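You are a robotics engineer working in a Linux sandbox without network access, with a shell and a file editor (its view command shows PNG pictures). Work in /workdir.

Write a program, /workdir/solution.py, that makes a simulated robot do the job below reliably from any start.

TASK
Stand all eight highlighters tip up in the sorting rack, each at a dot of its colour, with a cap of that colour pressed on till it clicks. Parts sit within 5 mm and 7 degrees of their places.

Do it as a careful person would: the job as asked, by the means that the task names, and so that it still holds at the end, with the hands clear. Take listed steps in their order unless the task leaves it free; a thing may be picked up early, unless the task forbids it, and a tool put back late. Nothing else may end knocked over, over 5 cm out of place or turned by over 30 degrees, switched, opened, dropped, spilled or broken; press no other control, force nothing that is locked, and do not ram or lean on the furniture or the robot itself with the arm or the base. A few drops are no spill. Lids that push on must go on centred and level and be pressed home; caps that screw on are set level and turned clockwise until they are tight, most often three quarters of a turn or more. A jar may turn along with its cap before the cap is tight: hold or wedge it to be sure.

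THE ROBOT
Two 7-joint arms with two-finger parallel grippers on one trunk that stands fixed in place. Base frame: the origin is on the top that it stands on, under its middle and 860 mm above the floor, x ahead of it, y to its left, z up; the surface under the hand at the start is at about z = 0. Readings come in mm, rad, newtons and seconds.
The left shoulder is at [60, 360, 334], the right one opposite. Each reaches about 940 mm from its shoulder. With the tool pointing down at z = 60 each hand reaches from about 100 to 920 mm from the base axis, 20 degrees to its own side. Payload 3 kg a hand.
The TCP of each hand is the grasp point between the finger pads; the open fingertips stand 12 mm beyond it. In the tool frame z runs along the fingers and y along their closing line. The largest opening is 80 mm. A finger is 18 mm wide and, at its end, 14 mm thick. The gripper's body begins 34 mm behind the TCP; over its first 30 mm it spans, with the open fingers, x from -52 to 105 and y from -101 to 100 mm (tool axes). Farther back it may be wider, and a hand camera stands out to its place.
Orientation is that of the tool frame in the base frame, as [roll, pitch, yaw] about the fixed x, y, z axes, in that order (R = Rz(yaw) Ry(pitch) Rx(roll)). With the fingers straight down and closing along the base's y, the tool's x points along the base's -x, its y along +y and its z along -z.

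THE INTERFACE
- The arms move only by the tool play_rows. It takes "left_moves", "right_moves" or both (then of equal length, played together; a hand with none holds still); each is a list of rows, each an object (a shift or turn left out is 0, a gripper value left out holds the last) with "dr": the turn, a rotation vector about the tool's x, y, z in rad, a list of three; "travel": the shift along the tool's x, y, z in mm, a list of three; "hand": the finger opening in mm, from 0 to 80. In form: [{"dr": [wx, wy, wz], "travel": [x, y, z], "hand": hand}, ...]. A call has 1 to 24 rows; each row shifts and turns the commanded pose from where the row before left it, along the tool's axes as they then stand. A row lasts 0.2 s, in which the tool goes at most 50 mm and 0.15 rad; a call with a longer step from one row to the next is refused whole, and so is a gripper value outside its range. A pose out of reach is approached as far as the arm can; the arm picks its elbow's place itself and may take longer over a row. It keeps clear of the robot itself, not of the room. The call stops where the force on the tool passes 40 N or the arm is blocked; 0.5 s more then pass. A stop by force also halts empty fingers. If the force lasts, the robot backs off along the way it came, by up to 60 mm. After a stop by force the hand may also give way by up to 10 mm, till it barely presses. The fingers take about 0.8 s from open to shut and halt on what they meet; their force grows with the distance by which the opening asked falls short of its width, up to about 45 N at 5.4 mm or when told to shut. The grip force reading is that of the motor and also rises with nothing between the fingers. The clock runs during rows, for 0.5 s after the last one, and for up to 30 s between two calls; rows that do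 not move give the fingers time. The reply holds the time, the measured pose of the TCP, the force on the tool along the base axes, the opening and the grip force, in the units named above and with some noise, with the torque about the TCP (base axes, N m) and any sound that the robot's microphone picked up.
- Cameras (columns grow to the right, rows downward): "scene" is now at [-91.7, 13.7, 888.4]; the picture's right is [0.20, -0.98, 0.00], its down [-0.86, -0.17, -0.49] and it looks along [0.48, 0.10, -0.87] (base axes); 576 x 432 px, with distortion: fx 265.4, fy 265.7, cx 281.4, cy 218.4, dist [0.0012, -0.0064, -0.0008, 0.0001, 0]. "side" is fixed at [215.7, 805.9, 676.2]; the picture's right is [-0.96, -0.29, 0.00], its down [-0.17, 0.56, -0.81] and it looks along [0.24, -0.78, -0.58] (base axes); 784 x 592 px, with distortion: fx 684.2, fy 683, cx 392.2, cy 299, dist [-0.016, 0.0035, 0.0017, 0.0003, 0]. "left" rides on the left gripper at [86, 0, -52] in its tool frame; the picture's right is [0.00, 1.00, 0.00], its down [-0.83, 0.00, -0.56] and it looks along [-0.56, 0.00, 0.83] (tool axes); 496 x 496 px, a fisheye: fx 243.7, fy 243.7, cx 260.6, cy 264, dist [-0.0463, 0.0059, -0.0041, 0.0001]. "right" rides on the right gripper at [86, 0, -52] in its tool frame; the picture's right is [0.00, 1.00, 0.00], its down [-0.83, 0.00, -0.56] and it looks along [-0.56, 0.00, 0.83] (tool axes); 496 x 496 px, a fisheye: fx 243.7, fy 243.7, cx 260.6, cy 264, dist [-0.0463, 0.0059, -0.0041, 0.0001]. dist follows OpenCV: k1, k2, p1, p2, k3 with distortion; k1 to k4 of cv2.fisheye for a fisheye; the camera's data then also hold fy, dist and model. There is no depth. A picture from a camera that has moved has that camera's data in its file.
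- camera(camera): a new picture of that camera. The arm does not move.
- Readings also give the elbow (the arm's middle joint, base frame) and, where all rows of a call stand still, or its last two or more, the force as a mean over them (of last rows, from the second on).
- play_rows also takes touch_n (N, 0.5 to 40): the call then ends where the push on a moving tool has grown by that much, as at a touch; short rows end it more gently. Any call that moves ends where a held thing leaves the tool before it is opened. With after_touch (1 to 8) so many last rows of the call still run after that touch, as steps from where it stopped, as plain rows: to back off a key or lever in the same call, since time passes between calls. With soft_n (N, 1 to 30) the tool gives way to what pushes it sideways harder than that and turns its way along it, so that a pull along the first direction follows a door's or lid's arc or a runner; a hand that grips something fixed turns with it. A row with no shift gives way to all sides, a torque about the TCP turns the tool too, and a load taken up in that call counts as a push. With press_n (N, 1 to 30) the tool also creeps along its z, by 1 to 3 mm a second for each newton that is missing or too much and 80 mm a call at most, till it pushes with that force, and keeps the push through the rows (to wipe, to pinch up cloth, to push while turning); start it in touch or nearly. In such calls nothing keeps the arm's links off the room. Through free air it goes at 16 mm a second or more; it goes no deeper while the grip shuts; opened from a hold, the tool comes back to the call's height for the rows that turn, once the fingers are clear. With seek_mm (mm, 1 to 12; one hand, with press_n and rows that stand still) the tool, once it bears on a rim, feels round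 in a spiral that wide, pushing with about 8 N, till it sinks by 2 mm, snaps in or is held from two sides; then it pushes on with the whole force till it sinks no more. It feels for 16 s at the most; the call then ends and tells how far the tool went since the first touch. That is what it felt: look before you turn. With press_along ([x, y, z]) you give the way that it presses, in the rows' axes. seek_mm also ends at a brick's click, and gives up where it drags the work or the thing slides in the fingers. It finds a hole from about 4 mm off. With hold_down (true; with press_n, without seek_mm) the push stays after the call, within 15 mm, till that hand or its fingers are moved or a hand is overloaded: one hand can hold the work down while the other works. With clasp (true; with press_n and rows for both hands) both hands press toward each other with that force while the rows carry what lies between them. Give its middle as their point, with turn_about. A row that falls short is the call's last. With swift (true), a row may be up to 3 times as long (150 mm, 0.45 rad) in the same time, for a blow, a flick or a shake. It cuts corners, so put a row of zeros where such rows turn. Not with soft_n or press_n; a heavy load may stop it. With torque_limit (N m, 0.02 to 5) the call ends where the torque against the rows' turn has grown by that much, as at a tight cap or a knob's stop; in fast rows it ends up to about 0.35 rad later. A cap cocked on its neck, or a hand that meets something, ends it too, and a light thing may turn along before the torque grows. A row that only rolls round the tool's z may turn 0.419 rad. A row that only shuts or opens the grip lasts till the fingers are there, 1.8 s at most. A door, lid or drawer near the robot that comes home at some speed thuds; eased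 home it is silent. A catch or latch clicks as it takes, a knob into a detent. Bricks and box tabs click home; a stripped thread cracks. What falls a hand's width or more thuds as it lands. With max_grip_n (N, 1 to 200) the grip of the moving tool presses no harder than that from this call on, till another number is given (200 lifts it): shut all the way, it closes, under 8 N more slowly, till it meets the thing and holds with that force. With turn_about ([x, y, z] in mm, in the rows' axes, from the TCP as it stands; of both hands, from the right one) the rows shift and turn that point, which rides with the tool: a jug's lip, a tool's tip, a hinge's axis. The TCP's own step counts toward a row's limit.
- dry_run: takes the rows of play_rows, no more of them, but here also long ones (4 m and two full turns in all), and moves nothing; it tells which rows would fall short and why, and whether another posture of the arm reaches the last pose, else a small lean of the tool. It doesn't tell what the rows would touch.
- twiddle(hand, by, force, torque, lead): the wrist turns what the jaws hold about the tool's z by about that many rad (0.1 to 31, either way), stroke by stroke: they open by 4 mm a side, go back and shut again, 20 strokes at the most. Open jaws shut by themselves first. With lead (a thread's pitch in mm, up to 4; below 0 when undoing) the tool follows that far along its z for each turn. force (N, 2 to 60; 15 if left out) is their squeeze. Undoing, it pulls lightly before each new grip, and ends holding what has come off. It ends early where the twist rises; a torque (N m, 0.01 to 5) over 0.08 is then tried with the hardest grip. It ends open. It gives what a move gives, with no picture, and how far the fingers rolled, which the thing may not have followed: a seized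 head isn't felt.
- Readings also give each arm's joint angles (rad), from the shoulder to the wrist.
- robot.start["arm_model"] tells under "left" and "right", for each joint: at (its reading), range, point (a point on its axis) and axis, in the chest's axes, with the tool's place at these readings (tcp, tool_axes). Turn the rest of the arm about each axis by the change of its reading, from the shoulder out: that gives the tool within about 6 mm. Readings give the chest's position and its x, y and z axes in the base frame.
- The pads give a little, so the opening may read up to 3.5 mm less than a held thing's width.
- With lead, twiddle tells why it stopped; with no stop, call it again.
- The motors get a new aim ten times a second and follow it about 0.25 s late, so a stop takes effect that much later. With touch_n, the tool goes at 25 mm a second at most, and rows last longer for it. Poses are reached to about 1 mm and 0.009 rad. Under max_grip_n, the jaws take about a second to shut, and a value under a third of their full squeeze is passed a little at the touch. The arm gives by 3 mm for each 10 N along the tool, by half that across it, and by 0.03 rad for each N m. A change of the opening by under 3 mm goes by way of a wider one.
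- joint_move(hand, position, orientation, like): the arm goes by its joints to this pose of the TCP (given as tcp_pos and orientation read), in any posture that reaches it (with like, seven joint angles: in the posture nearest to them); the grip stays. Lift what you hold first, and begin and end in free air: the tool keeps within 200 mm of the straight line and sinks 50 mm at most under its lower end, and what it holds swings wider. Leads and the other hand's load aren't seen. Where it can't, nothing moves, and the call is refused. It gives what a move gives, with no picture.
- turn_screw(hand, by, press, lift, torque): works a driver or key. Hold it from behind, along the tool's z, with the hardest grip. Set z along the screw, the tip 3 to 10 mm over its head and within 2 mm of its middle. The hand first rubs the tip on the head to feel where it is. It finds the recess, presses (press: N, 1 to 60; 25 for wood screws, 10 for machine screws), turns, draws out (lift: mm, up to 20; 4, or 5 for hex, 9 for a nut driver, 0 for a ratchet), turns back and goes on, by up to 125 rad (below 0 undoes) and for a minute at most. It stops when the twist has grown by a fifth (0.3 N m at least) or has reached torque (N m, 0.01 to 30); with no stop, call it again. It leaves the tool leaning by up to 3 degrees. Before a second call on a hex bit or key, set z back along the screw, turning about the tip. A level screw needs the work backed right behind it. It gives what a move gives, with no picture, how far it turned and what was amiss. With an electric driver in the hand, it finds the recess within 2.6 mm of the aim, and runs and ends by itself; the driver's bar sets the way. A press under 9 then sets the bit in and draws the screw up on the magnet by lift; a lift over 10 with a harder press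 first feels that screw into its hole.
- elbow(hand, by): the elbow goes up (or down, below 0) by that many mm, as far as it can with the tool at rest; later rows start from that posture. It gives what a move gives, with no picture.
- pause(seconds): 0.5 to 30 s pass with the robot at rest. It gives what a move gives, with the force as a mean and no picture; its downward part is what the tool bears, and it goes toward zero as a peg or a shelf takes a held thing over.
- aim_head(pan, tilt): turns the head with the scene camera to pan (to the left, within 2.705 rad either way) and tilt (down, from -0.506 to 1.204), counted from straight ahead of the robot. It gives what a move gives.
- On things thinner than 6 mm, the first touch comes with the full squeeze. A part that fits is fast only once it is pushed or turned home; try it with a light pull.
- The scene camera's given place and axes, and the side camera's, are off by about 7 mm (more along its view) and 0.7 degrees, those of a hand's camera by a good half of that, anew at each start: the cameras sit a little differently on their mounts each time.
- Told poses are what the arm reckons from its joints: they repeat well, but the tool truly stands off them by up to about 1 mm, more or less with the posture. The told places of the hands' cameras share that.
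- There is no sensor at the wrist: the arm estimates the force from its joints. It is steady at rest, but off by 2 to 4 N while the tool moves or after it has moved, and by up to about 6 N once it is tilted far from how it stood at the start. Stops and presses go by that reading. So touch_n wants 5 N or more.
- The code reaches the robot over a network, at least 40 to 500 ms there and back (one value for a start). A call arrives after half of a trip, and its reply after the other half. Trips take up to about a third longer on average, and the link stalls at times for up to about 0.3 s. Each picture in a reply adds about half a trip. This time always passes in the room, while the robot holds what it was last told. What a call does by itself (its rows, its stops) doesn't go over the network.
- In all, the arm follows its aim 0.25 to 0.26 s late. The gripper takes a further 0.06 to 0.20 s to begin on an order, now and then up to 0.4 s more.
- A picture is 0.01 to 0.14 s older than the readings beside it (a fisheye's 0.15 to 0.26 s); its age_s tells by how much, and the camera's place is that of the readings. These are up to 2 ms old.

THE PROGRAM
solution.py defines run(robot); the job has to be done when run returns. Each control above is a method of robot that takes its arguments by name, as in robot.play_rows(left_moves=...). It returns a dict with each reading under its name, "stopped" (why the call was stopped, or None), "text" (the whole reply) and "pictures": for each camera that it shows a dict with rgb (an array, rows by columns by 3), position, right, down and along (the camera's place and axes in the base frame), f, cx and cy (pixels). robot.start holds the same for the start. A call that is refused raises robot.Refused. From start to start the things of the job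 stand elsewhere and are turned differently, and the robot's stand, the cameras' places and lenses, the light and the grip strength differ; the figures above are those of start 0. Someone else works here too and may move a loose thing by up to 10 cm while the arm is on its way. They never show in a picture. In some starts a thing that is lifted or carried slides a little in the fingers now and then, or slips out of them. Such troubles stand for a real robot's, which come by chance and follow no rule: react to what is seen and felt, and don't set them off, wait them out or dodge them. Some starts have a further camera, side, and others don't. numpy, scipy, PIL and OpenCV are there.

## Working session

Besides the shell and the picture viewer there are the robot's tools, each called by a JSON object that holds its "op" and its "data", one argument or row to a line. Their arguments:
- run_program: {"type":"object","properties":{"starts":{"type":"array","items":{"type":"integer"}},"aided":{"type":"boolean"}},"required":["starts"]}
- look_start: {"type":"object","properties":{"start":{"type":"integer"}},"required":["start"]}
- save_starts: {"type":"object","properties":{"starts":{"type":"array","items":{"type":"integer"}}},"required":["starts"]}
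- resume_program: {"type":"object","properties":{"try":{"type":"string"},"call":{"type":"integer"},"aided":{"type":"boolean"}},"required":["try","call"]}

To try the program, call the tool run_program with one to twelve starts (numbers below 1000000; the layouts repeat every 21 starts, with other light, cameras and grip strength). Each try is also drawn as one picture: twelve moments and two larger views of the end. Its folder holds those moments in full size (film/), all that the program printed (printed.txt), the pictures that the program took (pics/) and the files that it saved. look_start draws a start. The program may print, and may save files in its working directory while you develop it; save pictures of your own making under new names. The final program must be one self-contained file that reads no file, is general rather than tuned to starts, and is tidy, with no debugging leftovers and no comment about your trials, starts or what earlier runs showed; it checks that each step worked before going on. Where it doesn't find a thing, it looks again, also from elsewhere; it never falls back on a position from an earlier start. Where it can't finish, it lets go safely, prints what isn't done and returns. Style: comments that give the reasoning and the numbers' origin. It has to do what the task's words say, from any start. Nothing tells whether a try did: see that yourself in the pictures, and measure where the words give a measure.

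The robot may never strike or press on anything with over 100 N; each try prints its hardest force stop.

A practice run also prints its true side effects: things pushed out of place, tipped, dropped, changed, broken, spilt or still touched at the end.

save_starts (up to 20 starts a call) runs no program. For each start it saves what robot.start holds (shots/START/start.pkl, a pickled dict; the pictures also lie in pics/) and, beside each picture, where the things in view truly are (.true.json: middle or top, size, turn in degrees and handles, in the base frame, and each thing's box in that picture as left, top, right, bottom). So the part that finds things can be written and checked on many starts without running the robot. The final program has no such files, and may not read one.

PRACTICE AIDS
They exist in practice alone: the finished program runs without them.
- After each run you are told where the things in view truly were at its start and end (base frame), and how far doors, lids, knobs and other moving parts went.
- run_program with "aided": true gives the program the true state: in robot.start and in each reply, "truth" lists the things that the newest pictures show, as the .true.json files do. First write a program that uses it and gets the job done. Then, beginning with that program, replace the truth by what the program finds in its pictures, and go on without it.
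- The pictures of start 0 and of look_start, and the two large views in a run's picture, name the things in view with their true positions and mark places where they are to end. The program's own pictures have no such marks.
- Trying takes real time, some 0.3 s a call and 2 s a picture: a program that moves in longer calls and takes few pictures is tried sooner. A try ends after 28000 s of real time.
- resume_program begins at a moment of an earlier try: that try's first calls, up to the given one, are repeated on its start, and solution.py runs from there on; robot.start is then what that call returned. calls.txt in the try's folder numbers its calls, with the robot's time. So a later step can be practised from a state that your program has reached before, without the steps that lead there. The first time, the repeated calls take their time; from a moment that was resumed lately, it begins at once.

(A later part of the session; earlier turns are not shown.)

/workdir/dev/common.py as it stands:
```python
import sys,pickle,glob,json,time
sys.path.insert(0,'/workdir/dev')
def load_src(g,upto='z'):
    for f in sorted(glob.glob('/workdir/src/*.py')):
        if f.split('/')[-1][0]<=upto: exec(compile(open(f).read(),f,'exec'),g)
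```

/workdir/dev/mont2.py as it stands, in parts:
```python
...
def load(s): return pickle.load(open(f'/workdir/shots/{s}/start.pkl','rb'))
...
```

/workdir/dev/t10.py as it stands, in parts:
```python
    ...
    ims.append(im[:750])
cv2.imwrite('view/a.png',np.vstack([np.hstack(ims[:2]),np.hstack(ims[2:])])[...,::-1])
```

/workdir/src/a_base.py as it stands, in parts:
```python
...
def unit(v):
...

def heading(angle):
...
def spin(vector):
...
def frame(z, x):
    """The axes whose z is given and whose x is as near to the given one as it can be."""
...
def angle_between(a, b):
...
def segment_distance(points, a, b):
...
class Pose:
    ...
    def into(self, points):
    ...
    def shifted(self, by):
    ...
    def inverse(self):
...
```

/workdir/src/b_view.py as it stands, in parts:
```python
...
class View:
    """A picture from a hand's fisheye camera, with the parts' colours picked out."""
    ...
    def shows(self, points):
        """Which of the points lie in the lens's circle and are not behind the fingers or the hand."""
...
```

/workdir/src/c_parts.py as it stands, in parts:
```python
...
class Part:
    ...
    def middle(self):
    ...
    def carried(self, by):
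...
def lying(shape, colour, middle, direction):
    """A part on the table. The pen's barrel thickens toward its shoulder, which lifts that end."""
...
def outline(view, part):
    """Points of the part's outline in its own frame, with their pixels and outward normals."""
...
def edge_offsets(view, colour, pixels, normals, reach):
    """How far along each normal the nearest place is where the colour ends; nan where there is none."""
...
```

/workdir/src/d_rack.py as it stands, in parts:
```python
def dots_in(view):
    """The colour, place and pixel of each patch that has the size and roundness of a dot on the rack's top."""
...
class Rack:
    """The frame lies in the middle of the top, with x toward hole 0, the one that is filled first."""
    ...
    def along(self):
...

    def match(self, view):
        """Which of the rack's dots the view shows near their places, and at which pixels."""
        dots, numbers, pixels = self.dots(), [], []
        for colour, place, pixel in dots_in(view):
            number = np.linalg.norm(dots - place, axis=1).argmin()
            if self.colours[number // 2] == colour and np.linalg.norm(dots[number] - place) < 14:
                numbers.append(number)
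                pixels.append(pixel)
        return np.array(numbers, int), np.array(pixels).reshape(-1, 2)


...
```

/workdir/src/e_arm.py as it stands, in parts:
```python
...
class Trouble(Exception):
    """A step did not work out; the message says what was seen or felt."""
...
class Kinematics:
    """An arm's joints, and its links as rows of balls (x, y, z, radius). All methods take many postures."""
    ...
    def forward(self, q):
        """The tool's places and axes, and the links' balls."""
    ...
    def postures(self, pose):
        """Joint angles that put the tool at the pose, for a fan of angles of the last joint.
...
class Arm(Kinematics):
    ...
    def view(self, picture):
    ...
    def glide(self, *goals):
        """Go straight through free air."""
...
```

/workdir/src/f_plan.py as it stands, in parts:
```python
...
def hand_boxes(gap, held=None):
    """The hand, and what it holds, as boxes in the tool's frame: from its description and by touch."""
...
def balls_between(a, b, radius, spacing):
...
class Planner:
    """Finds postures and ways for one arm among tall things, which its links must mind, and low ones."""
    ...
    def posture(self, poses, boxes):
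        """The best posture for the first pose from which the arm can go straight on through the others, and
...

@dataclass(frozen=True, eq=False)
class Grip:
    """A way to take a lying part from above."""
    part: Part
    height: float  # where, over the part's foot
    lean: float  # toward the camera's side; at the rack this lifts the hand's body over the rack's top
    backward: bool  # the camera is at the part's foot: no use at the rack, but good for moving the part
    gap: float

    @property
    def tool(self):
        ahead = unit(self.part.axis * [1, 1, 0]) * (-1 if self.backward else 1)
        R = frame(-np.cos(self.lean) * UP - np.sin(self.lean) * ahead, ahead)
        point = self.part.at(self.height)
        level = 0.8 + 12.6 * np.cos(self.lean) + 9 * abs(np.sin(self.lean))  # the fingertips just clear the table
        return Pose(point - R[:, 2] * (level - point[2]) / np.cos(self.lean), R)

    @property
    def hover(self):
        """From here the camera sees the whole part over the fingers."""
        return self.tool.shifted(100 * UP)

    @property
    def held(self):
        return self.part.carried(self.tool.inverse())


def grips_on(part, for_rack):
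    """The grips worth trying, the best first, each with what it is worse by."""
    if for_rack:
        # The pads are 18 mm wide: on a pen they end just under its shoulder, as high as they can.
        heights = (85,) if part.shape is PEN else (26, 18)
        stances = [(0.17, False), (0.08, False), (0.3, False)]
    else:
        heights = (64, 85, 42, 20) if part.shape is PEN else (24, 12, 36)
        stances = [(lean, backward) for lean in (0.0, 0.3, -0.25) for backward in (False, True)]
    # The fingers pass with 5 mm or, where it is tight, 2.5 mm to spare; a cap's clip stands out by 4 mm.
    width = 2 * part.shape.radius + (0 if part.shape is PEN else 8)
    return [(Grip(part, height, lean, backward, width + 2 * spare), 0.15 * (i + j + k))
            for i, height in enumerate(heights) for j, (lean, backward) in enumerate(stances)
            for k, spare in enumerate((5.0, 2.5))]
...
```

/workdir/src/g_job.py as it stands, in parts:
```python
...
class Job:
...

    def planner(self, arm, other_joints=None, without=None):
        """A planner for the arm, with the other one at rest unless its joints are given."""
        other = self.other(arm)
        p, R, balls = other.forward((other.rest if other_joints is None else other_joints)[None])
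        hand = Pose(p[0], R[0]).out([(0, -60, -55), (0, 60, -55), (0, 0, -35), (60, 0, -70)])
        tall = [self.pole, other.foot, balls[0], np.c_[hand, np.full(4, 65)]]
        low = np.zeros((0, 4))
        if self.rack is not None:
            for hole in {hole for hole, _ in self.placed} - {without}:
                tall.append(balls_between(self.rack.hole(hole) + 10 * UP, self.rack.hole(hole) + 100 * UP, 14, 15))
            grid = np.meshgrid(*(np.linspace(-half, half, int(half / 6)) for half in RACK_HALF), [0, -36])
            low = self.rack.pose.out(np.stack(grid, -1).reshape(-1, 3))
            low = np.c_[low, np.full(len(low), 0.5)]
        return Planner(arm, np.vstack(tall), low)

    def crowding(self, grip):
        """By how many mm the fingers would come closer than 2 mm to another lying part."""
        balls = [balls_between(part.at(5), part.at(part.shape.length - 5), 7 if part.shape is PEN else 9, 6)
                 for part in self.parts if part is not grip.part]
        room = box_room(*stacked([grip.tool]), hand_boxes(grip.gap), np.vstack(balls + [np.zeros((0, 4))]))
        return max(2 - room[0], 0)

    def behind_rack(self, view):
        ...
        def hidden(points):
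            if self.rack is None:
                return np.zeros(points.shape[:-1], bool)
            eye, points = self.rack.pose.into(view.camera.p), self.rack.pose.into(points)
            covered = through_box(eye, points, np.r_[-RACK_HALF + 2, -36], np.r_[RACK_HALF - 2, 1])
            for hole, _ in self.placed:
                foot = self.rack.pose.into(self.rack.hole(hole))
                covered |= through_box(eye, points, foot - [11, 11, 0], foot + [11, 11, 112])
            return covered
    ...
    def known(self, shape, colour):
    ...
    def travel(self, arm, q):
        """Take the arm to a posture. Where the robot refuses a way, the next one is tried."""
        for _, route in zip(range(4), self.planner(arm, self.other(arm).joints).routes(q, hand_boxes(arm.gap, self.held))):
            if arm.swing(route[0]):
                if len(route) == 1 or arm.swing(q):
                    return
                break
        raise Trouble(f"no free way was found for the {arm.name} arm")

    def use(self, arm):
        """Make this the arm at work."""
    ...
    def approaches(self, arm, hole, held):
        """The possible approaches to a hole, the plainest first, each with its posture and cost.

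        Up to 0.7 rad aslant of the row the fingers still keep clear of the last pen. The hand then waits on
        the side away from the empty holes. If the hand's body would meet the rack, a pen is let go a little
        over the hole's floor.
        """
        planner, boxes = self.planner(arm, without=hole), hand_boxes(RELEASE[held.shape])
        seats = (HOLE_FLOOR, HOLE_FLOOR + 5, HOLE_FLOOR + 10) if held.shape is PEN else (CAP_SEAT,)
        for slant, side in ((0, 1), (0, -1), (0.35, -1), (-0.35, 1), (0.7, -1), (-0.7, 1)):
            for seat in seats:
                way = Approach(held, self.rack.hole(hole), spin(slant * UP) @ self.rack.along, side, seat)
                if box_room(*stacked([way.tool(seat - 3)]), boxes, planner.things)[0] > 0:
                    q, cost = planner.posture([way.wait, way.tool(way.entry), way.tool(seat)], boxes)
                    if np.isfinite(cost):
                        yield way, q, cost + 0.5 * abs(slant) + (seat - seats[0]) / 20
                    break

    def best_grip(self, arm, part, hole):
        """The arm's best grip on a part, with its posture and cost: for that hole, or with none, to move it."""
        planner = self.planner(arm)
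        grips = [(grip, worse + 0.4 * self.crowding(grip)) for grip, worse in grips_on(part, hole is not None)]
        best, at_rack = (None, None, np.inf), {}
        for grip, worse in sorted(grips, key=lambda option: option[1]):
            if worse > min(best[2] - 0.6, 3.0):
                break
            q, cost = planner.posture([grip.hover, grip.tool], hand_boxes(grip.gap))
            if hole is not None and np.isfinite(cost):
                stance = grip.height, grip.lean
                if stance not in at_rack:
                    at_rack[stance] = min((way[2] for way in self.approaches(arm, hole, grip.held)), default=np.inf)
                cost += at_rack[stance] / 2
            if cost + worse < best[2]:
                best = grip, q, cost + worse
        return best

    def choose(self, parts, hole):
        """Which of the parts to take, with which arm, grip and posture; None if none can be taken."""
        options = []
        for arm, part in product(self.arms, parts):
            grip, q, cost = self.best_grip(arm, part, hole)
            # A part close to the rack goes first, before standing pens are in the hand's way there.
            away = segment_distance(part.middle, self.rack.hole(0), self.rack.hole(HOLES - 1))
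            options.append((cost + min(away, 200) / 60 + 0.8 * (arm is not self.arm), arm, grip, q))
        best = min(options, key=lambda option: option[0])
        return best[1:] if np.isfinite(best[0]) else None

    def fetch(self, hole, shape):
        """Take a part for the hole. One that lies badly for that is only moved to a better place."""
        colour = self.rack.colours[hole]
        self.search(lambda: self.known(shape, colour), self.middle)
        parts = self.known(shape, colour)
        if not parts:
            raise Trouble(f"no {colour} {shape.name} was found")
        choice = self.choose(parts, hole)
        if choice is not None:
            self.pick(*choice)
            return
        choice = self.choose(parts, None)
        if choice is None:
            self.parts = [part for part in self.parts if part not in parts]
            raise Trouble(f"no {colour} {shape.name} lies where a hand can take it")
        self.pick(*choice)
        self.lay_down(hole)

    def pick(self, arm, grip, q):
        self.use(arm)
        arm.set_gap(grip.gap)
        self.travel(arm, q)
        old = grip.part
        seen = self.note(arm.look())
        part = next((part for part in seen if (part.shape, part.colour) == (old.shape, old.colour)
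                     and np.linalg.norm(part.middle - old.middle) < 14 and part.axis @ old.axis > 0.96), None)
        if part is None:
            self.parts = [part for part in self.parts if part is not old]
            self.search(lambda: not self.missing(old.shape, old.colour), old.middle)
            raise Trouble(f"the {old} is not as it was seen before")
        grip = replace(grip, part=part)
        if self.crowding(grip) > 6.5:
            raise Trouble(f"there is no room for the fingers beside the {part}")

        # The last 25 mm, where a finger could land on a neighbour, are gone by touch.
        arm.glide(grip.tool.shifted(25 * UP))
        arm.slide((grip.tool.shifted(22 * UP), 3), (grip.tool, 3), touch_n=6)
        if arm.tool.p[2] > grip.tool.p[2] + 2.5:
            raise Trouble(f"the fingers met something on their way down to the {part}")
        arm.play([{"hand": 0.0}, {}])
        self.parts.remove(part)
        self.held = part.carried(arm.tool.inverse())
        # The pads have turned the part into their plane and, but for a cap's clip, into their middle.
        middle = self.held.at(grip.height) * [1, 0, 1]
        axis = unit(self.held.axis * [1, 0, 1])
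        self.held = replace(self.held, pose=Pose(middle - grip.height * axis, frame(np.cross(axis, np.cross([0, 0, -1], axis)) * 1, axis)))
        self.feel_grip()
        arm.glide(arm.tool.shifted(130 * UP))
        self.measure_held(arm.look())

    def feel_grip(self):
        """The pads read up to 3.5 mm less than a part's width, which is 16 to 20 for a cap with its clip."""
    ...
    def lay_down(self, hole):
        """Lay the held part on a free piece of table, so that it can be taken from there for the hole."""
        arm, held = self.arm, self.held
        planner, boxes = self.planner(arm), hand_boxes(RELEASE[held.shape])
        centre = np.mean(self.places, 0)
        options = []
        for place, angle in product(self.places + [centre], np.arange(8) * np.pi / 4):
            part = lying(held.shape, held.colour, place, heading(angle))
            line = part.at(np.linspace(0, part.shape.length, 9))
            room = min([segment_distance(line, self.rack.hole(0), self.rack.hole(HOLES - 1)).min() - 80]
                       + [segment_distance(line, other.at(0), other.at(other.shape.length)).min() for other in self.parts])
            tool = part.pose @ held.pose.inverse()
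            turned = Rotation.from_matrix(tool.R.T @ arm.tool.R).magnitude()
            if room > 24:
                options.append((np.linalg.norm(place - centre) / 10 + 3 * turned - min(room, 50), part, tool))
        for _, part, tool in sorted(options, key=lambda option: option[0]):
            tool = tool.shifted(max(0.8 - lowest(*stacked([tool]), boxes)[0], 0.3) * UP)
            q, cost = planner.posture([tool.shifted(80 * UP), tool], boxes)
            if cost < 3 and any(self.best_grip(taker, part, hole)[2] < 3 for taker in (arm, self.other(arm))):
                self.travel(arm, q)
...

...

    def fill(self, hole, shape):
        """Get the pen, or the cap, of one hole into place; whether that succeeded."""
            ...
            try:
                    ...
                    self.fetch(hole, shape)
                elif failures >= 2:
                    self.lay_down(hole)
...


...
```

```bash
cd /workdir; python - <<'E'
s=open('src/f_plan.py').read()
a=s.index("@dataclass(frozen=True, eq=False)\nclass Grip");b=s.index("@dataclass(frozen=True, eq=False)\nclass Approach")
s=s[:a]+'''@dataclass(frozen=True, eq=False)
class Grip:
    """A way to take a lying part from above."""
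    part: Part
    height: float  # where, over the part's foot
    lean: float  # toward the camera's side; at the rack this lifts the hand's body over the rack's top
    gap: float
    backward: bool = False  # the camera is at the part's foot: no use at the rack, but good for moving the part
    skew: float = 0.0  # the hand is turned by this against the part, which the closing pads then turn along

    @property
    def tool(self):
        ahead = spin(self.skew * UP) @ unit(self.part.axis * [1, 1, 0]) * (-1 if self.backward else 1)
        R = frame(-np.cos(self.lean) * UP - np.sin(self.lean) * ahead, ahead)
        point = self.part.at(self.height)
        level = 0.8 + 12.6 * np.cos(self.lean) + 9 * abs(np.sin(self.lean))  # the fingertips just clear the table
        return Pose(point - R[:, 2] * (level - point[2]) / np.cos(self.lean), R)

    @property
    def hover(self):
        """From here the camera sees the whole part over the fingers."""
        return self.tool.shifted(100 * UP)

    def held(self, tool):
        """The part in the tool's frame, once the pads have shut at this pose and pushed it into their middle."""
        point = tool.into(self.part.at(self.height)) * [1, 0, 1]
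        axis = unit(spin(self.skew * UP) @ self.part.axis @ tool.R * [1, 0, 1])
        up = np.cross(axis, [0, -np.sign(axis[0]), 0])
        return replace(self.part, pose=Pose(point - self.height * axis, frame(up, axis)))


def grips_on(part, for_rack):
    """The grips worth trying, each with what it is worse by than the plainest."""
    if for_rack:
        # The pads are 18 mm wide: on a pen they end just under its shoulder, as high as they can.
        heights = (85,) if part.shape is PEN else (26, 18)
        leans, ways, skews = (0.17, 0.08, 0.3), (False,), (0.0,)
    else:
        heights = (64, 85, 42, 103, 20) if part.shape is PEN else (24, 12, 36)
        leans, ways, skews = (0.0, 0.3, -0.3), (False, True), (0.0, 0.5, -0.5, 0.9, -0.9)
    # The fingers pass with 5 mm or, where it is tight, 2.5 mm to spare; a cap's clip stands out by 4 mm.
    width = 2 * part.shape.radius + (0 if part.shape is PEN else 8)
    grips = []
    for height, lean, spare, backward, skew in product(heights, leans, (5.0, 2.5), ways, skews):
        gap = (width + 18 * abs(np.sin(skew))) / np.cos(skew) + 2 * spare
        worse = 0.15 * (heights.index(height) + leans.index(lean) + (spare < 5)) + 1.3 * abs(skew)
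        grips.append((Grip(part, height, lean, gap, backward, skew), worse))
    return grips


'''+s[b:]
open('src/f_plan.py','w').write(s)

s=open('src/g_job.py').read()
a=s.index("    def planner(self");b=s.index("    def crowding(self")
s=s[:a]+'''    def planner(self, arm, standing=None, other_joints=None):
        """A planner for the arm. Unless told otherwise, pens stand where they do now and the other arm rests."""
        other = self.other(arm)
        p, R, balls = other.forward((other.rest if other_joints is None else other_joints)[None])
        hand = Pose(p[0], R[0]).out([(0, -60, -55), (0, 60, -55), (0, 0, -35), (60, 0, -70)])
        tall = [self.pole, other.foot, balls[0], np.c_[hand, np.full(4, 65)]]
        low = np.zeros((0, 4))
        if self.rack is not None:
            for hole in self.standing if standing is None else standing:
                tall.append(balls_between(self.rack.hole(hole) + 10 * UP, self.rack.hole(hole) + 100 * UP, 14, 15))
            low = self.rack.balls()
        return Planner(arm, np.vstack(tall), low)

    @property
    def standing(self):
        return {hole for hole, _ in self.placed}

'''+s[b:]
s=s.replace("self.planner(arm, self.other(arm).joints)","self.planner(arm, other_joints=self.other(arm).joints)")
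s=s.replace("self.planner(arm, without=hole)","self.planner(arm, self.standing - {hole})")
s=s.replace("for hole, _ in self.placed:\n                foot","for hole in self.standing:\n                foot")
a=s.index("    def best_grip(self");b=s.index("    def choose(self")
s=s[:a]+'''    def best_grip(self, arm, part, hole):
        """The arm's best grip on a part, with its posture and cost: for that hole, or with none, to move it."""
        planner = self.planner(arm, None if hole is None else self.standing | {hole})
        best, at_rack = (None, None, np.inf), {}
        for grip, worse in sorted(grips_on(part, hole is not None), key=lambda option: option[1]):
            if worse > best[2] - 0.7:
                break
            crowding = self.crowding(grip)
            if crowding > 4 or worse + 0.4 * crowding > best[2] - 0.7:
                continue
            q, cost = planner.posture([grip.hover, grip.tool], hand_boxes(grip.gap))
            if hole is not None and np.isfinite(cost):
                stance = grip.height, grip.lean
                if stance not in at_rack:
                    ways = self.approaches(arm, hole, grip.held(grip.tool))
                    at_rack[stance] = min((way[2] for way in ways), default=np.inf)
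                cost += at_rack[stance] / 2
            cost += worse + 0.4 * crowding
            if cost < best[2]:
                best = grip, q, cost
        return best

'''+s[b:]
s=s.replace("0.8 * (arm is not self.arm)","(arm is not self.arm)").replace("best = min(options, key=lambda option: option[0])\n        return best[1:]","best = min(options, key=lambda option: option[0], default=[np.inf])\n        return best[1:]")
a=s.index("    def fetch(self");b=s.index("    def pick(self")
s=s[:a]+'''    def fetch(self, hole, shape):
        """Take a part for the hole, or first move one that lies badly or is in the way."""
        colour = self.rack.colours[hole]
        self.search(lambda: self.known(shape, colour), self.middle)
        parts = self.known(shape, colour)
        if not parts:
            raise Trouble(f"no {colour} {shape.name} was found")
        # The hand's body reaches 105 mm out, so a pen in this hole could bar the way to parts around it.
        barred = [part for part in self.parts if shape is PEN and np.linalg.norm(part.middle - self.rack.hole(hole)) < 150
                  and self.choose([part], hole) is None]
        neighbours = [other for other in self.parts if other not in parts and any(
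            segment_distance(part.middle, other.at(0), other.at(other.shape.length)) < 45 for part in parts)]
        for candidates, purpose in ((barred, None), (parts, hole), (parts, None), (neighbours, None)):
            choice = self.choose(candidates, purpose)
            if choice is not None:
                self.pick(*choice)
                if purpose is None:
                    self.lay_down(hole)
                return
        self.parts = [part for part in self.parts if part not in parts]
        raise Trouble(f"no {colour} {shape.name} lies where a hand can take it")

'''+s[b:]
a=s.index("        self.held = part.carried(arm.tool.inverse())");b=s.index("        self.feel_grip()\n        arm.glide(arm.tool.shifted(130")
s=s[:a]+"        self.held = grip.held(arm.tool)\n"+s[b:]
s=s.replace("self.crowding(grip) > 6.5","self.crowding(grip) > 5")
s=s.replace(".min() - 80]",".min() - 100]")
s=s.replace("elif failures >= 2:","elif failures >= 2 or not self.suits(hole, shape):")
s=s.replace('''    def fill(self''','''    def suits(self, hole, shape):
        """Whether the held part is one for this hole, with its top toward the camera."""
        return (self.held.shape, self.held.colour) == (shape, self.rack.colours[hole]) and self.held.axis[0] > 0.5

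    def fill(self''')
open('src/g_job.py','w').write(s)

s=open('src/d_rack.py').read()
s=s.replace('''    def match(self''','''    def balls(self):
        """The block as two layers of points, close enough that no finger fits between them."""
        grid = np.meshgrid(*(np.linspace(-half, half, int(half / 6)) for half in RACK_HALF), [0, 8 - RACK_TOP])
        points = self.pose.out(np.stack(grid, -1).reshape(-1, 3))
        return np.c_[points, np.full(len(points), 0.5)]

    def match(self''')
open('src/d_rack.py','w').write(s)
E
cat > dev/study.py <<'E'
from common import *
load_src(globals())
np.set_printoptions(suppress=True,precision=2,linewidth=170)
def truth(n):
    T=json.load(open(f'shots/{n}/pics/000_scene.true.json'));T=T if isinstance(T,list) else T['things'];out=[]
    for i,t in enumerate(T):
        d=heading(np.radians(t['yaw']-(0 if i in(0,2,4) else 90)))
        out.append(lying(PEN if i<8 else CAP,['purple','yellow','red','green','yellow','green','purple','red'][i%8],np.array(t['centre'])+(1.9*np.cross(UP,d) if i>=8 else 0),d))
    return out
RACKS={1:(480,-100),11:(470,-75),12:(480,-150),13:(430,-100),18:(480,-150),20:(480,-100)}
RK=pickle.load(open('dev/racks.pkl','rb'))
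class Mock:
    class Refused(Exception): pass
    def __init__(s,n): s.start=pickle.load(open(f'shots/{n}/start.pkl','rb'));s.now=dict(s.start);s.K={h:Kinematics(s.start,h) for h in('left','right')};s.jm=0;s.now['heard']='snap'
    def set(s,h,q):
        p,R,_=s.K[h].forward(np.array([q]));s.now[h+'_joint angles']=list(q);s.now[h+'_tcp_pos']=p[0];s.now[h+'_orientation']=Rotation.from_matrix(R[0]).as_euler('xyz');return s.now
    def joint_move(s,hand,position,orientation,like): s.jm+=1;return s.set(hand,like)
    def play_rows(s,**k):
        h='left' if 'left_moves' in k else 'right';T=Pose(np.array(s.now[h+'_tcp_pos']),Rotation.from_euler('xyz',s.now[h+'_orientation']).as_matrix());moved=False
        for r in k[h+'_moves']:
            T=T@Pose(np.array(r.get('travel',[0,0,0.])),spin(r.get('dr',[0,0,0.])));moved|='travel' in r
            if 'hand' in r: s.now[h+'_finger_gap']=max(r['hand'],14)
        if moved:
            q=s.K[h].postures(T);s.set(h,q[np.linalg.norm(q-s.now[h+'_joint angles'],axis=1).argmin()])
        return s.now
Arm.look=lambda s:None
class MJ(Job):
    def note(s,v): return list(s.parts)
    def measure_held(s,v): pass
    def sight_rack(s,v,h): pass
    def sight_standing(s,v,h,shape): return Part(shape,'',Pose(s.rack.hole(h)*[1,1,0]+8*UP,frame(-s.rack.along,UP)))
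    def search(s,done,near):
        if not done(): s.parts=s.parts+[p for p in s.lost if p not in s.parts]
    def pick(s,arm,g,q):
        cr=s.crowding(g);s.line.append(f"{g.part.colour[0]}{g.part.shape.name[0]}{arm.name[0].upper()}"+(f" cr{cr:.0f}" if cr>1.5 else '')+(f" l{g.lean}" if g.lean!=.17 else '')+(f" k{g.skew}" if g.skew else '')+(' B' if g.backward else ''));Job.pick(s,arm,g,q)
    def lay_down(s,h): s.line[-1]+=' RELAY';Job.lay_down(s,h)
def setup(n):
    m=Mock(n);j=MJ(m);j.line=[];j.lost=[]
    for arm in j.arms:
        pose = Pose(np.array([450.0, 500.0 * np.sign(arm.points[1][1]), 520.0]), frame(-UP, -heading(0)))
        arm.rest = j.planner(arm, other_joints=j.other(arm).joints).posture([pose], hand_boxes(80))[0]
    c=RK[n][0][:2] if n in RK else RACKS[n]
    j.rack=Rack(Pose(np.array([*c,44.]),frame(UP,heading(-np.pi/4 if n==11 else -np.pi/2))),tuple({'p':'purple','y':'yellow','r':'red','g':'green'}[k] for k in 'pyrgygpr'))
    j.parts=truth(n);j.places=[p.middle for p in j.parts];j.use(j.arms[0]);j.use(j.arms[1]);return m,j
if __name__=='__main__':
  for n in eval(sys.argv[1]):
    m,j=setup(n);t0=time.time()
    ok=[j.fill(hole,shape) for hole in range(8) for shape in(PEN,CAP)]
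    print(n,sum(ok),f'{time.time()-t0:.0f}s jm{m.jm}','|'.join(j.line),flush=True)
E
export OMP_NUM_THREADS=1 OPENBLAS_NUM_THREADS=1; (timeout 570 python dev/study.py "range(0,21,2)" > /tmp/s0.txt 2>&1 &  timeout 570 python dev/study.py "range(1,21,2)" > /tmp/s1.txt 2>&1; wait); cat /tmp/s0.txt /tmp/s1.txt | cut -c1-330
```

```text
0 16 18s jm48 ppL|pcL|ypL|ycL|rpL|rcL|gpL|gcL|ypL l0.3|ycL|gpR|gcR|ppL|pcR|rpR|rcR
2 16 18s jm48 ppL|pcL|ypL|ycL|rpL|rcL|gpL|gcL|ypR|ycR|ppR l0.0 RELAY|gpR|gcR|ppR|pcR|rpR|rcR l0.08
4 16 20s jm46 ppL|pcR|ypR|ycR|rpR|rcR l0.08|gpR|gcR|ypL|ycL|gpL|gcL|ppL|pcL|rpL|rcL
6 16 22s jm56 ppL|pcL|ypL|ycL l0.3 k0.5 RELAY|ycL|rpL|rcL|gpR l0.3|gcR|ypR|ycR l0.0 k0.5 B RELAY|ycR l0.08|gpR|gcL|ppL|pcR|rpR|rcL l0.3
8 16 18s jm45 ppL|pcL|ypL|ycL|rpL|rcL|gpL|gcL|ypR|ycR|gpR|gcR|ppR|pcR|rpR|rcR l0.08
10 16 22s jm55 ppL|pcL|ypL l0.3|ycL|rpL l0.3|rcL|gpL l0.3|gcL|ypR|ycR l0.3 k-0.5 B RELAY|ycR|gpR l0.3|gcR|ppR|pcR|rpR l0.08|rcR l0.3 B RELAY|rcR
12 16 22s jm51 ppL|pcL|ypL|ycL|rpL|rcL|gpL l0.3|gcL|ypR|ycR|gpR|gcR|ppL|pcR|rpR l0.08|rcR l0.3 B RELAY|rcR
14 16 21s jm49 ppL|pcL|ypL|ycL|rpL|rcL|gpL l0.3|gcL|ypR|ycL|gpR|gcR|ppR|pcR|rpR|rcR l0.08
16 16 20s jm46 ppL|pcL|ypL|ycL|rpL|rcL l0.3|gpL l0.3|gcL|ypL l0.3|ycL|ppL l0.0 RELAY|gpR|gcR|ppR|pcR|rpR|rcR l0.08
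18 16 21s jm51 ppL|pcL|ypL|ycL|rpL|rcL l0.3|gpL|gcL|ypL l0.3|ycL|ppL l0.3 B RELAY|gpR|gcR|ppR|pcR|rpL|rcR
20 16 19s jm53 ppL|pcL|ypL|ycL l0.3|rpL|rcL l0.3|gpL|gcL|ypR|ycL|gpR|gcL|ppL|pcR|rpR l0.08|rcR l0.3 B RELAY|rcR
1 16 21s jm50 ppL|pcL|ypL|ycL|rpL|rcL|gpL|gcL|ypR|ycR|ppR l0.0 RELAY|gpR|gcR|ppR|pcR|rpR|rcR l0.3 B RELAY|rcR
3 16 20s jm50 ppL|pcL|ypL|ycL|rpL|rcL|gpR|gcR cr3|ypR|ycR cr2|gpR|gcL|ppL|pcR|rpR|rcL l0.08
5 16 22s jm45 ppL|pcL|ypL|ycL|rpL l0.3|rcL|gpL|gcL|ypR|ycR|gpR|gcR|ppR|pcR|rpR l0.08|rcR l0.3 B RELAY|rcR
7 16 21s jm45 ppL|pcL|ypL|ycL|rpL|rcL|gpL|gcL|ypL l0.3|ycL|ppL l0.0 RELAY|gpR|gcR|ppR|pcR|rpR|rcR l0.08
9 16 22s jm42 ppL|pcL|ypL|ycL|rpL|rcL l0.08|gpL l0.3|gcL|ypL l0.3|ycL|gpR|gcR|ppR|pcR|rpR|rcR l0.08
11 16 26s jm55 ppR l0.3|pcR l0.08|ypR l0.3|ycR|rpR l0.08|rcR cr3 l0.08|ppR l0.0 RELAY|gpR l0.3|gcR|ypR l0.08|ycR l0.08|gpR l0.3|gcR l0.08|ppR l0.3|pcR|rpR l0.08|rcR l0.0 B RELAY|rcR
13 16 21s jm52 ppL|pcL|ypL l0.3|ycL|rpL|rcL|gpL|gcL|ypR|ycR|gpR l0.3|gcR|ppR|pcR|rpR l0.08|rcR l0.3 k-0.5 B RELAY|rcR l0.08
15 16 20s jm48 ppL|pcL|ypL|ycL|rpL|rcL|gpL|gcL|ypL l0.3|ycL|gpR|gcR|ppL|pcR|rpR l0.08|rcR l0.08
17 16 21s jm43 ppL|pcL|ypL|ycL|rpL|rcL|gpL|gcL|ypL l0.3|ycL|ppL l0.0 RELAY|gpR|gcR|ppR|pcR|rpR|rcR l0.08
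19 16 19s jm51 ppL|pcL|ypL|ycL|rpL|rcL l0.3|gpR|gcR|ypR|ycR|gpR|gcL|ppL|pcR|rpR|rcR l0.08
```

```bash
cd /workdir; ls runs/005_start0/pics | head -5; head -8 runs/005_start0/calls.txt | cut -c1-200
cat > dev/z_debug.py <<'E'


# ======== development wrapper ========
import pickle, os, time, traceback
LOG = []
class Spy:
    def __init__(s, robot):
        s.r = robot; s.start = robot.start; s.Refused = robot.Refused; s.n = 0; s.truth = robot.start.get('truth'); s.last = robot.start
    def __getattr__(s, name):
        def f(**k):
            s.n += 1
            try: r = getattr(s.r, name)(**k)
            except s.Refused as e:
                print('  REFUSED', s.n, name, str(e)[:150]); LOG.append(dict(n=s.n, name=name, args=k, refused=str(e))); raise
            d = {a: b for a, b in r.items() if a != 'pictures'}
            if r.get('pictures'):
                d['pics'] = {c: {a: b for a, b in p.items() if a != 'rgb'} for c, p in r['pictures'].items()}
                d['rgb'] = {c: cv2.imencode('.png', np.ascontiguousarray(p['rgb']))[1].tobytes() for c, p in r['pictures'].items()} if KEEP_RGB else None
                s.truth = r.get('truth')
            else: s.last = r
            LOG.append(dict(n=s.n, name=name, args=k, reply=d))
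            if r.get('heard') and r['heard'] != 'snap': print('  heard', s.n, r['heard'])
            return r
        return f
KEEP_RGB = False
def plain(o):
    if isinstance(o, Pose): return ('Pose', o.p, o.R)
    if isinstance(o, Shape): return ('Shape', o.name)
    if isinstance(o, Part): return ('Part', plain(o.shape), o.colour, plain(o.pose), o.grain)
    if isinstance(o, Rack): return ('Rack', plain(o.pose), o.colours)
    if isinstance(o, (list, set)): return [plain(x) for x in o]
    if isinstance(o, tuple): return ('T',) + tuple(plain(x) for x in o)
    return o
def unplain(o):
    if isinstance(o, list): return [unplain(x) for x in o]
    if isinstance(o, tuple):
        if o[0] == 'Pose': return Pose(o[1], o[2])
        if o[0] == 'Shape': return PEN if o[1] == 'pen' else CAP
        if o[0] == 'Part': return Part(unplain(o[1]), o[2], unplain(o[3]), o[4])
        if o[0] == 'Rack': return Rack(unplain(o[1]), o[2])
        return tuple(unplain(x) for x in o[1:])
    return o
def snap(j): return dict({k: plain(getattr(j, k)) for k in ('rack', 'parts', 'places', 'placed', 'held')}, arm=j.arm.name, mounts=[plain(a.mount) for a in j.arms], rests=[a.rest for a in j.arms])
def r1(v): return np.round(np.asarray(v, float), 1).tolist()
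def wrap(cls, name, before=None, after=None):
    old = getattr(cls, name)
    def new(self, *a, **k):
        b = before(self, *a, **k) if before else None
        out = old(self, *a, **k)
        if after: after(self, out, b, *a, **k)
        return out
    setattr(cls, name, new)
def mark(name):
    def f(j, *a, **k):
        LOG.append(dict(n=SPY.n, name='@' + name, state=snap(j), args=[plain(x) for x in a if isinstance(x, (int, Shape, Part))]))
        return j.held, j.rack
    return f
def near_truth(p):
    if not SPY.truth: return ''
    c = min((np.array(t['centre']) for t in SPY.truth if ('cap' in t['name']) == (p.shape is CAP)), key=lambda c: np.linalg.norm(c - p.middle), default=None)
    return '' if c is None else f'err{r1((p.middle - c) @ p.pose.R)}'
def T(): return f'[{SPY.n} {SPY.last["clock"]:.0f}s]'
wrap(Job, 'calibrate', None, lambda j, o, b, arm: print(T(), 'cal', arm.name, r1(arm.mount.p), r1(np.degrees(Rotation.from_matrix(CAMERA_AXES.T @ arm.mount.R).as_rotvec())), 'rack', r1(j.rack.pose.p), r1(np.degrees(np.arctan2(*j.rack.along[1::-1])))))
wrap(Job, 'prepare', None, lambda j, o, b: print(T(), 'prepared', len(j.parts), 'parts'))
def pick_before(j, arm, g, q):
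    mark('pick')(j); print(T(), 'pick', g.part, arm.name, r1(g.part.middle[:2]), f'h{g.height} l{g.lean} g{g.gap:.0f} k{g.skew} b{int(g.backward)}')
wrap(Job, 'pick', pick_before)
wrap(Job, 'fill', mark('fill')); wrap(Job, 'place', mark('place')); wrap(Job, 'note', mark('note'))
wrap(Job, 'lay_down', lambda j, h: (mark('lay_down')(j), print(T(), 'lay down', j.held)))
def held_after(j, o, b, view):
    h = j.held; w = h.carried(view.tool); sh = fit(view, w, (.01,) * 3 + (1e-4,) * 2, 0)[1]
    print(f'   held d{r1((h.pose.p - b[0].pose.p) @ h.pose.R)} a{np.degrees(angle_between(h.axis, b[0].axis)):.1f} sh{sh:.2f} gap{j.arm.gap}', near_truth(w))
wrap(Job, 'measure_held', mark('measure_held'), held_after)
wrap(Job, 'sight_rack', mark('sight_rack'), lambda j, o, b, view, hole: print('   rack', r1((j.rack.pose.p - b[1].pose.p)[:2]), len(j.rack.match(view)[0])))
wrap(Job, 'sight_standing', mark('sight_standing'), lambda j, o, b, view, hole, shape: print('   standing', shape.name, r1(o.at(shape.length) - j.rack.hole(hole) * [1, 1, 0]), f'sh{fit(view, o, (.01,) * 3 + (1e-4,) * 2, 0, lambda p: p[..., 2] < 48)[1]:.2f}', near_truth(o)))
def foot_after(j, o, b):
    f = j.held.carried(j.arm.tool).pose.p; h = min((j.rack.hole(i) for i in range(8)), key=lambda h: np.linalg.norm((h - f)[:2]))
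    key = SPY.n
    if getattr(j, '_k', None) != key: print('   foot', r1(f - h * [1, 1, 0]), 'F', SPY.last[j.arm.name + '_contact_force'], SPY.last.get('heard', ''), (SPY.last['stopped'] or '')[:60])
    j._k = key
wrap(Job, 'foot_level', None, foot_after)
wrap(Job, 'let_go', lambda j: foot_after(j, 0, 0))
_run = run
def run(robot):
    global SPY
    SPY = Spy(robot)
    if RESUME:
        old = pickle.load(open(f'/workdir/{RESUME[0]}/log.pkl', 'rb'))
        SPY.start = dict(old[0]['reply'], **{k: v for k, v in robot.start.items() if k != 'pictures'}); SPY.start['pictures'] = old[0]['reply']['pics']; SPY.n = RESUME[1]
        st = [e for e in old if 'state' in e and e['n'] == RESUME[1]][0]['state']
        def prepare(j):
            for k in ('rack', 'parts', 'places', 'placed', 'held'): setattr(j, k, unplain(st[k]))
            for a, m, r in zip(j.arms, st['mounts'], st['rests']): a.mount, a.rest = unplain(m), r
            j.arm = [a for a in j.arms if a.name == st['arm']][0]
        Job.prepare = prepare
    d = {a: b for a, b in SPY.start.items() if a != 'pictures'}; d['pics'] = {c: {a: b for a, b in p.items() if a != 'rgb'} for c, p in SPY.start['pictures'].items()}
    LOG.append(dict(n=0, name='start', reply=d))
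    try: _run(SPY)
    except KeyboardInterrupt: print('stopped early')
    except Exception: traceback.print_exc(); print(traceback.format_exc()[-1500:])
    finally: pickle.dump(LOG, open('log.pkl', 'wb'))
_fill = Job.fill
def fill(j, hole, shape):
    if (hole, shape) in j.placed: return True
    if hole >= LAST: raise KeyboardInterrupt
    return _fill(j, hole, shape)
Job.fill = fill
E
cat > build.sh <<'E'
#!/bin/bash
# usage: build.sh            -> final ; build.sh debug [LAST] [RESUME tuple]
cd /workdir; cat src/*.py > solution.py
if [ "$1" = debug ]; then cat dev/z_debug.py >> solution.py; echo "LAST = ${2:-8}" >> solution.py; echo "RESUME = ${3:-None}" >> solution.py; fi
python -c "import ast;ast.parse(open('/workdir/solution.py').read())" && wc -l solution.py
E
chmod +x build.sh; ./build.sh debug 2
```

```text
000_left.json
000_left.png
000_right.json
000_right.png
000_scene.json
1 4.6 s joint_move
2 7.1 s play_rows
3 9.6 s play_rows
4 9.8 s camera
5 11.1 s play_rows
6 11.4 s camera
7 13.1 s play_rows
8 14.0 s play_rows
1399 solution.py
```

{"op": "run_program", "data": {
  "starts": [0],
  "aided": true
}}

```text
start 0: the program ran to its end; ended at 242 s after 134 calls; force stops 0; side effects: none; picture: runs/011_start0/film.png
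truly, at the start (base frame, mm): highlighter middle [487.0, 38.0, 7.0], turned -175.0 degrees; highlighter middle [312.0, 146.0, 7.0], turned -2.0 degrees; highlighter middle [293.0, 36.0, 7.0], turned -174.0 degrees; highlighter middle [390.0, 210.0, 7.0], turned -176.0 degrees; highlighter middle [540.0, 240.0, 7.0], turned 90.0 degrees; highlighter middle [235.0, 185.0, 7.0], turned 1.0 degrees; highlighter middle [237.0, -102.0, 7.0], turned -90.0 degrees; highlighter middle [469.0, 170.0, 7.0], turned 180.0 degrees; highlighter cap middle [430.0, 114.0, 8.0], turned -172.0 degrees; highlighter cap middle [205.0, -20.0, 8.0], turned 1.0 degrees; highlighter cap middle [235.0, 292.0, 8.0], turned -81.0 degrees; highlighter cap middle [356.0, 117.0, 8.0], turned 7.0 degrees; highlighter cap middle [430.0, 220.0, 8.0], turned -177.0 degrees; highlighter cap middle [492.0, 301.0, 8.0], turned -176.0 degrees; highlighter cap middle [199.0, 169.0, 8.0], turned 3.0 degrees; highlighter cap middle [430.0, 300.0, 8.0], turned -177.0 degrees
truly, at the end (base frame, mm): highlighter middle [480.0, -270.0, 72.0], turned -89.0 degrees; highlighter middle [312.0, 146.0, 7.0], turned -2.0 degrees; highlighter middle [293.0, 36.0, 7.0], turned -174.0 degrees; highlighter middle [390.0, 210.0, 7.0], turned -176.0 degrees; highlighter middle [480.0, -236.0, 72.0], turned -91.0 degrees; highlighter middle [235.0, 185.0, 7.0], turned 1.0 degrees; highlighter middle [237.0, -102.0, 7.0], turned -90.0 degrees; highlighter middle [469.0, 170.0, 7.0], turned 180.0 degrees; highlighter cap middle [478.0, -270.0, 128.0], turned -90.0 degrees; highlighter cap middle [478.0, -236.0, 128.0], turned -97.0 degrees; highlighter cap middle [235.0, 292.0, 8.0], turned -81.0 degrees; highlighter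 cap middle [356.0, 117.0, 8.0], turned 7.0 degrees; highlighter cap middle [430.0, 220.0, 8.0], turned -177.0 degrees; highlighter cap middle [492.0, 301.0, 8.0], turned -176.0 degrees; highlighter cap middle [199.0, 169.0, 8.0], turned 3.0 degrees; highlighter cap middle [430.0, 300.0, 8.0], turned -177.0 degrees
[22 38s] cal right [88.7, 5.4, -54.2] [0.0, 0.7, -0.1] rack [480.1, -150.0, 44.0] -90.0
[37 65s] cal left [91.7, 1.8, -53.0] [0.0, 0.1, 0.4] rack [479.5, -150.6, 44.0] -89.9
[52 85s] prepared 16 parts
[52 85s] pick purple pen left [486.8, 38.2] h85 l0.17 g24 k0.0 b0
   held d[-0.8, -0.2, 0.9] a1.0 sh0.82 gap12.2 err[-0.7, -0.8, 0.0]
   held d[-0.9, 0.5, -1.1] a0.3 sh0.74 gap12.2 err[-1.0, -0.7, -1.9]
   rack [-0.5, -0.4] 3
   foot [-0.1, -0.4, 8.1] F [0.7, 0.1, 4.1]  
   standing pen [0.2, 0.5, 136.6] sh0.95 err[0.1, 0.5, -0.7]
[72 120s] pick purple cap left [428.0, 113.5] h26 l0.17 g34 k0.0 b0
   held d[-4.0, 1.3, -1.1] a2.2 sh0.81 gap19.2 err[-4.0, 2.1, -2.3]
   held d[3.9, 0.3, 1.3] a1.7 sh0.53 gap19.2 err[-0.3, 1.1, -1.0]
Hole 1, cap: the rack's dots are not where they were
   held d[0.3, -0.3, 0.0] a0.5 sh0.53 gap19.2 err[0.7, 1.2, -0.6]
   rack [0.4, 0.7] 2
   standing pen [-0.7, -0.0, 136.5] sh0.97 err[0.0, 0.2, -0.4]
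   foot [-0.2, -1.0, 104.0] F [2.3, -0.6, 4.1] snap stopped in row 21 (left hand): the force on the tool changed
   standing cap [1.3, -2.9, 149.6] sh0.87 err[-2.3, 3.0, -2.8]
[94 161s] pick yellow pen left [541.7, 241.5] h85 l0.17 g24 k0.0 b0
   held d[-0.1, -0.4, 0.5] a0.8 sh0.76 gap12.0 err[-1.2, -1.4, -0.2]
   held d[1.0, 0.2, 0.8] a0.2 sh0.86 gap12.2 err[1.2, -1.1, -0.3]
   rack [0.1, 0.0] 5
   foot [-0.3, 0.3, 8.8] F [2.2, -2.1, 6.1]  
   standing pen [-0.1, 0.3, 136.3] sh0.86 err[-0.2, -0.4, 0.8]
[113 197s] pick yellow cap left [206.0, -20.4] h26 l0.17 g34 k0.0 b0
   held d[-1.7, 0.8, 0.2] a1.5 sh0.63 gap19.0 err[-0.9, 1.7, -1.1]
  REFUSED 124 joint_move it found no way there; nothing moved
   held d[0.2, 0.2, 0.2] a0.4 sh0.73 gap18.9 err[-1.1, 1.4, -1.0]
   rack [0.2, -0.2] 2
   standing pen [0.4, -0.7, 136.4] sh0.81 err[-0.1, 0.1, 0.1]
   foot [0.7, -0.2, 103.1] F [2.2, 0.6, 4.9] snap stopped in row 21 (left hand): the force on the tool changed
   standing cap [0.7, -1.2, 151.3] sh0.86 err[-0.7, 2.5, -0.4]
stopped early
```

```bash
cd /workdir; ls runs/011_start0/pics | grep png | tr '\n' ' '; cat > dev/replay.py <<'E'
from common import *
load_src(globals())
np.set_printoptions(suppress=True,precision=2,linewidth=170)
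src=open('/workdir/dev/z_debug.py').read();exec(src[src.index('def plain'):src.index('def snap')])
class Run:
    def __init__(s,name):
        s.dir=name if name.startswith('runs') else glob.glob(f'/workdir/runs/{name}*')[0];s.log=pickle.load(open(s.dir+'/log.pkl','rb'))
        s.cams=[e for e in s.log if e['name']=='camera'];s.files=sorted(f for f in glob.glob(s.dir+'/pics/*.png') if not f.split('/')[-1].startswith('000_'))
    def now(s,n): return [e['reply'] for e in s.log if e['n']<=n and 'reply' in e and e['name']!='camera'][-1]
    def state(s,n):
        c=[e for e in s.log if 'state' in e];a=[e for e in c if e['n']>=n];st=(a[0] if a else c[-1])['state']
        return {k:(unplain(v) if k not in('rests','arm') else v) for k,v in st.items()}
    def view(s,n):
        i=[e['n'] for e in s.cams].index(n);e=s.cams[i];h=e['args']['camera'];r=s.now(n);pic=dict(e['reply']['pics'][h],rgb=cv2.imread(s.files[i])[...,::-1])
        T=Pose(np.array(r[h+'_tcp_pos']),Rotation.from_euler('xyz',r[h+'_orientation']).as_matrix())
        v=View(pic,T,s.state(n)['mounts'][h=='left'],r[h+'_finger_gap']);v.raw=np.ascontiguousarray(pic['rgb']);v.truth=e['reply'].get('truth');v.hand=h;return v
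    def marks(s,name): return [e['n'] for e in s.log if e['name']=='@'+name]
def draw(v,parts,k=1,sl=np.s_[0:496,0:496],gain=1.2):
    im=np.clip(cv2.resize(v.raw[sl],None,fx=k,fy=k,interpolation=cv2.INTER_CUBIC)*float(gain),0,255).astype('u1')
    P=lambda q:tuple(((q-[sl[1].start,sl[0].start]+.5)*k).astype(int).tolist())
    for p in parts:
        pts,px,n=outline(v,p);seen=v.shows(p.pose.out(pts));off=edge_offsets(v,p.colour,px,n,3)
        for q,s,o in zip(px,seen,off): cv2.circle(im,P(q),int(k>2),(0,255,255) if s and abs(o)<1 else (255,0,0) if s else (0,0,255),-1)
    return im,P
def sheet(ims,nc,f='view/a.png'):
    ims=list(ims)
    while len(ims)%nc: ims.append(np.zeros_like(ims[0]))
    cv2.imwrite('/workdir/'+f,np.vstack([np.hstack(ims[i:i+nc]) for i in range(0,len(ims),nc)])[...,::-1])
if __name__=='__main__':
    R=Run(sys.argv[1]);ns=eval(sys.argv[2]);k=float(sys.argv[3]);ims=[]
    sl=eval(sys.argv[5]) if len(sys.argv)>5 else np.s_[0:496,0:496]
    for n in ns:
        n=min((e['n'] for e in R.cams),key=lambda m:abs(m-n));v=R.view(n);st=R.state(n+.5)
        im,P=draw(v,[st['held'].carried(v.tool)] if st['held'] else [],k,sl)
        for c,p,px in dots_in(v): cv2.drawMarker(im,P(px),(0,0,0),0,5)
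        cv2.putText(im,str(n),(3,18),0,.6,(255,255,0),1);ims.append(im)
    sheet(ims,int(sys.argv[4]))
E
python dev/replay.py 011 "R.marks('measure_held')" 2 3 "np.s_[170:440,120:400]"
```

```text
000_left.png 000_right.png 000_scene.png 000_side.png 005_right.png 009_right.png 013_right.png 016_right.png 020_right.png 024_right.png 028_right.png 034_left.png 038_left.png 042_left.png 047_left.png 051_left.png 054_left.png 058_left.png 062_left.png 065_left.png 070_left.png 078_left.png 083_left.png 090_left.png 095_left.png 103_left.png 107_left.png 110_left.png 117_left.png 122_left.png 129_left.png 132_left.png 140_left.png 145_left.png 151_left.png 157_left.png 164_left.png 
```

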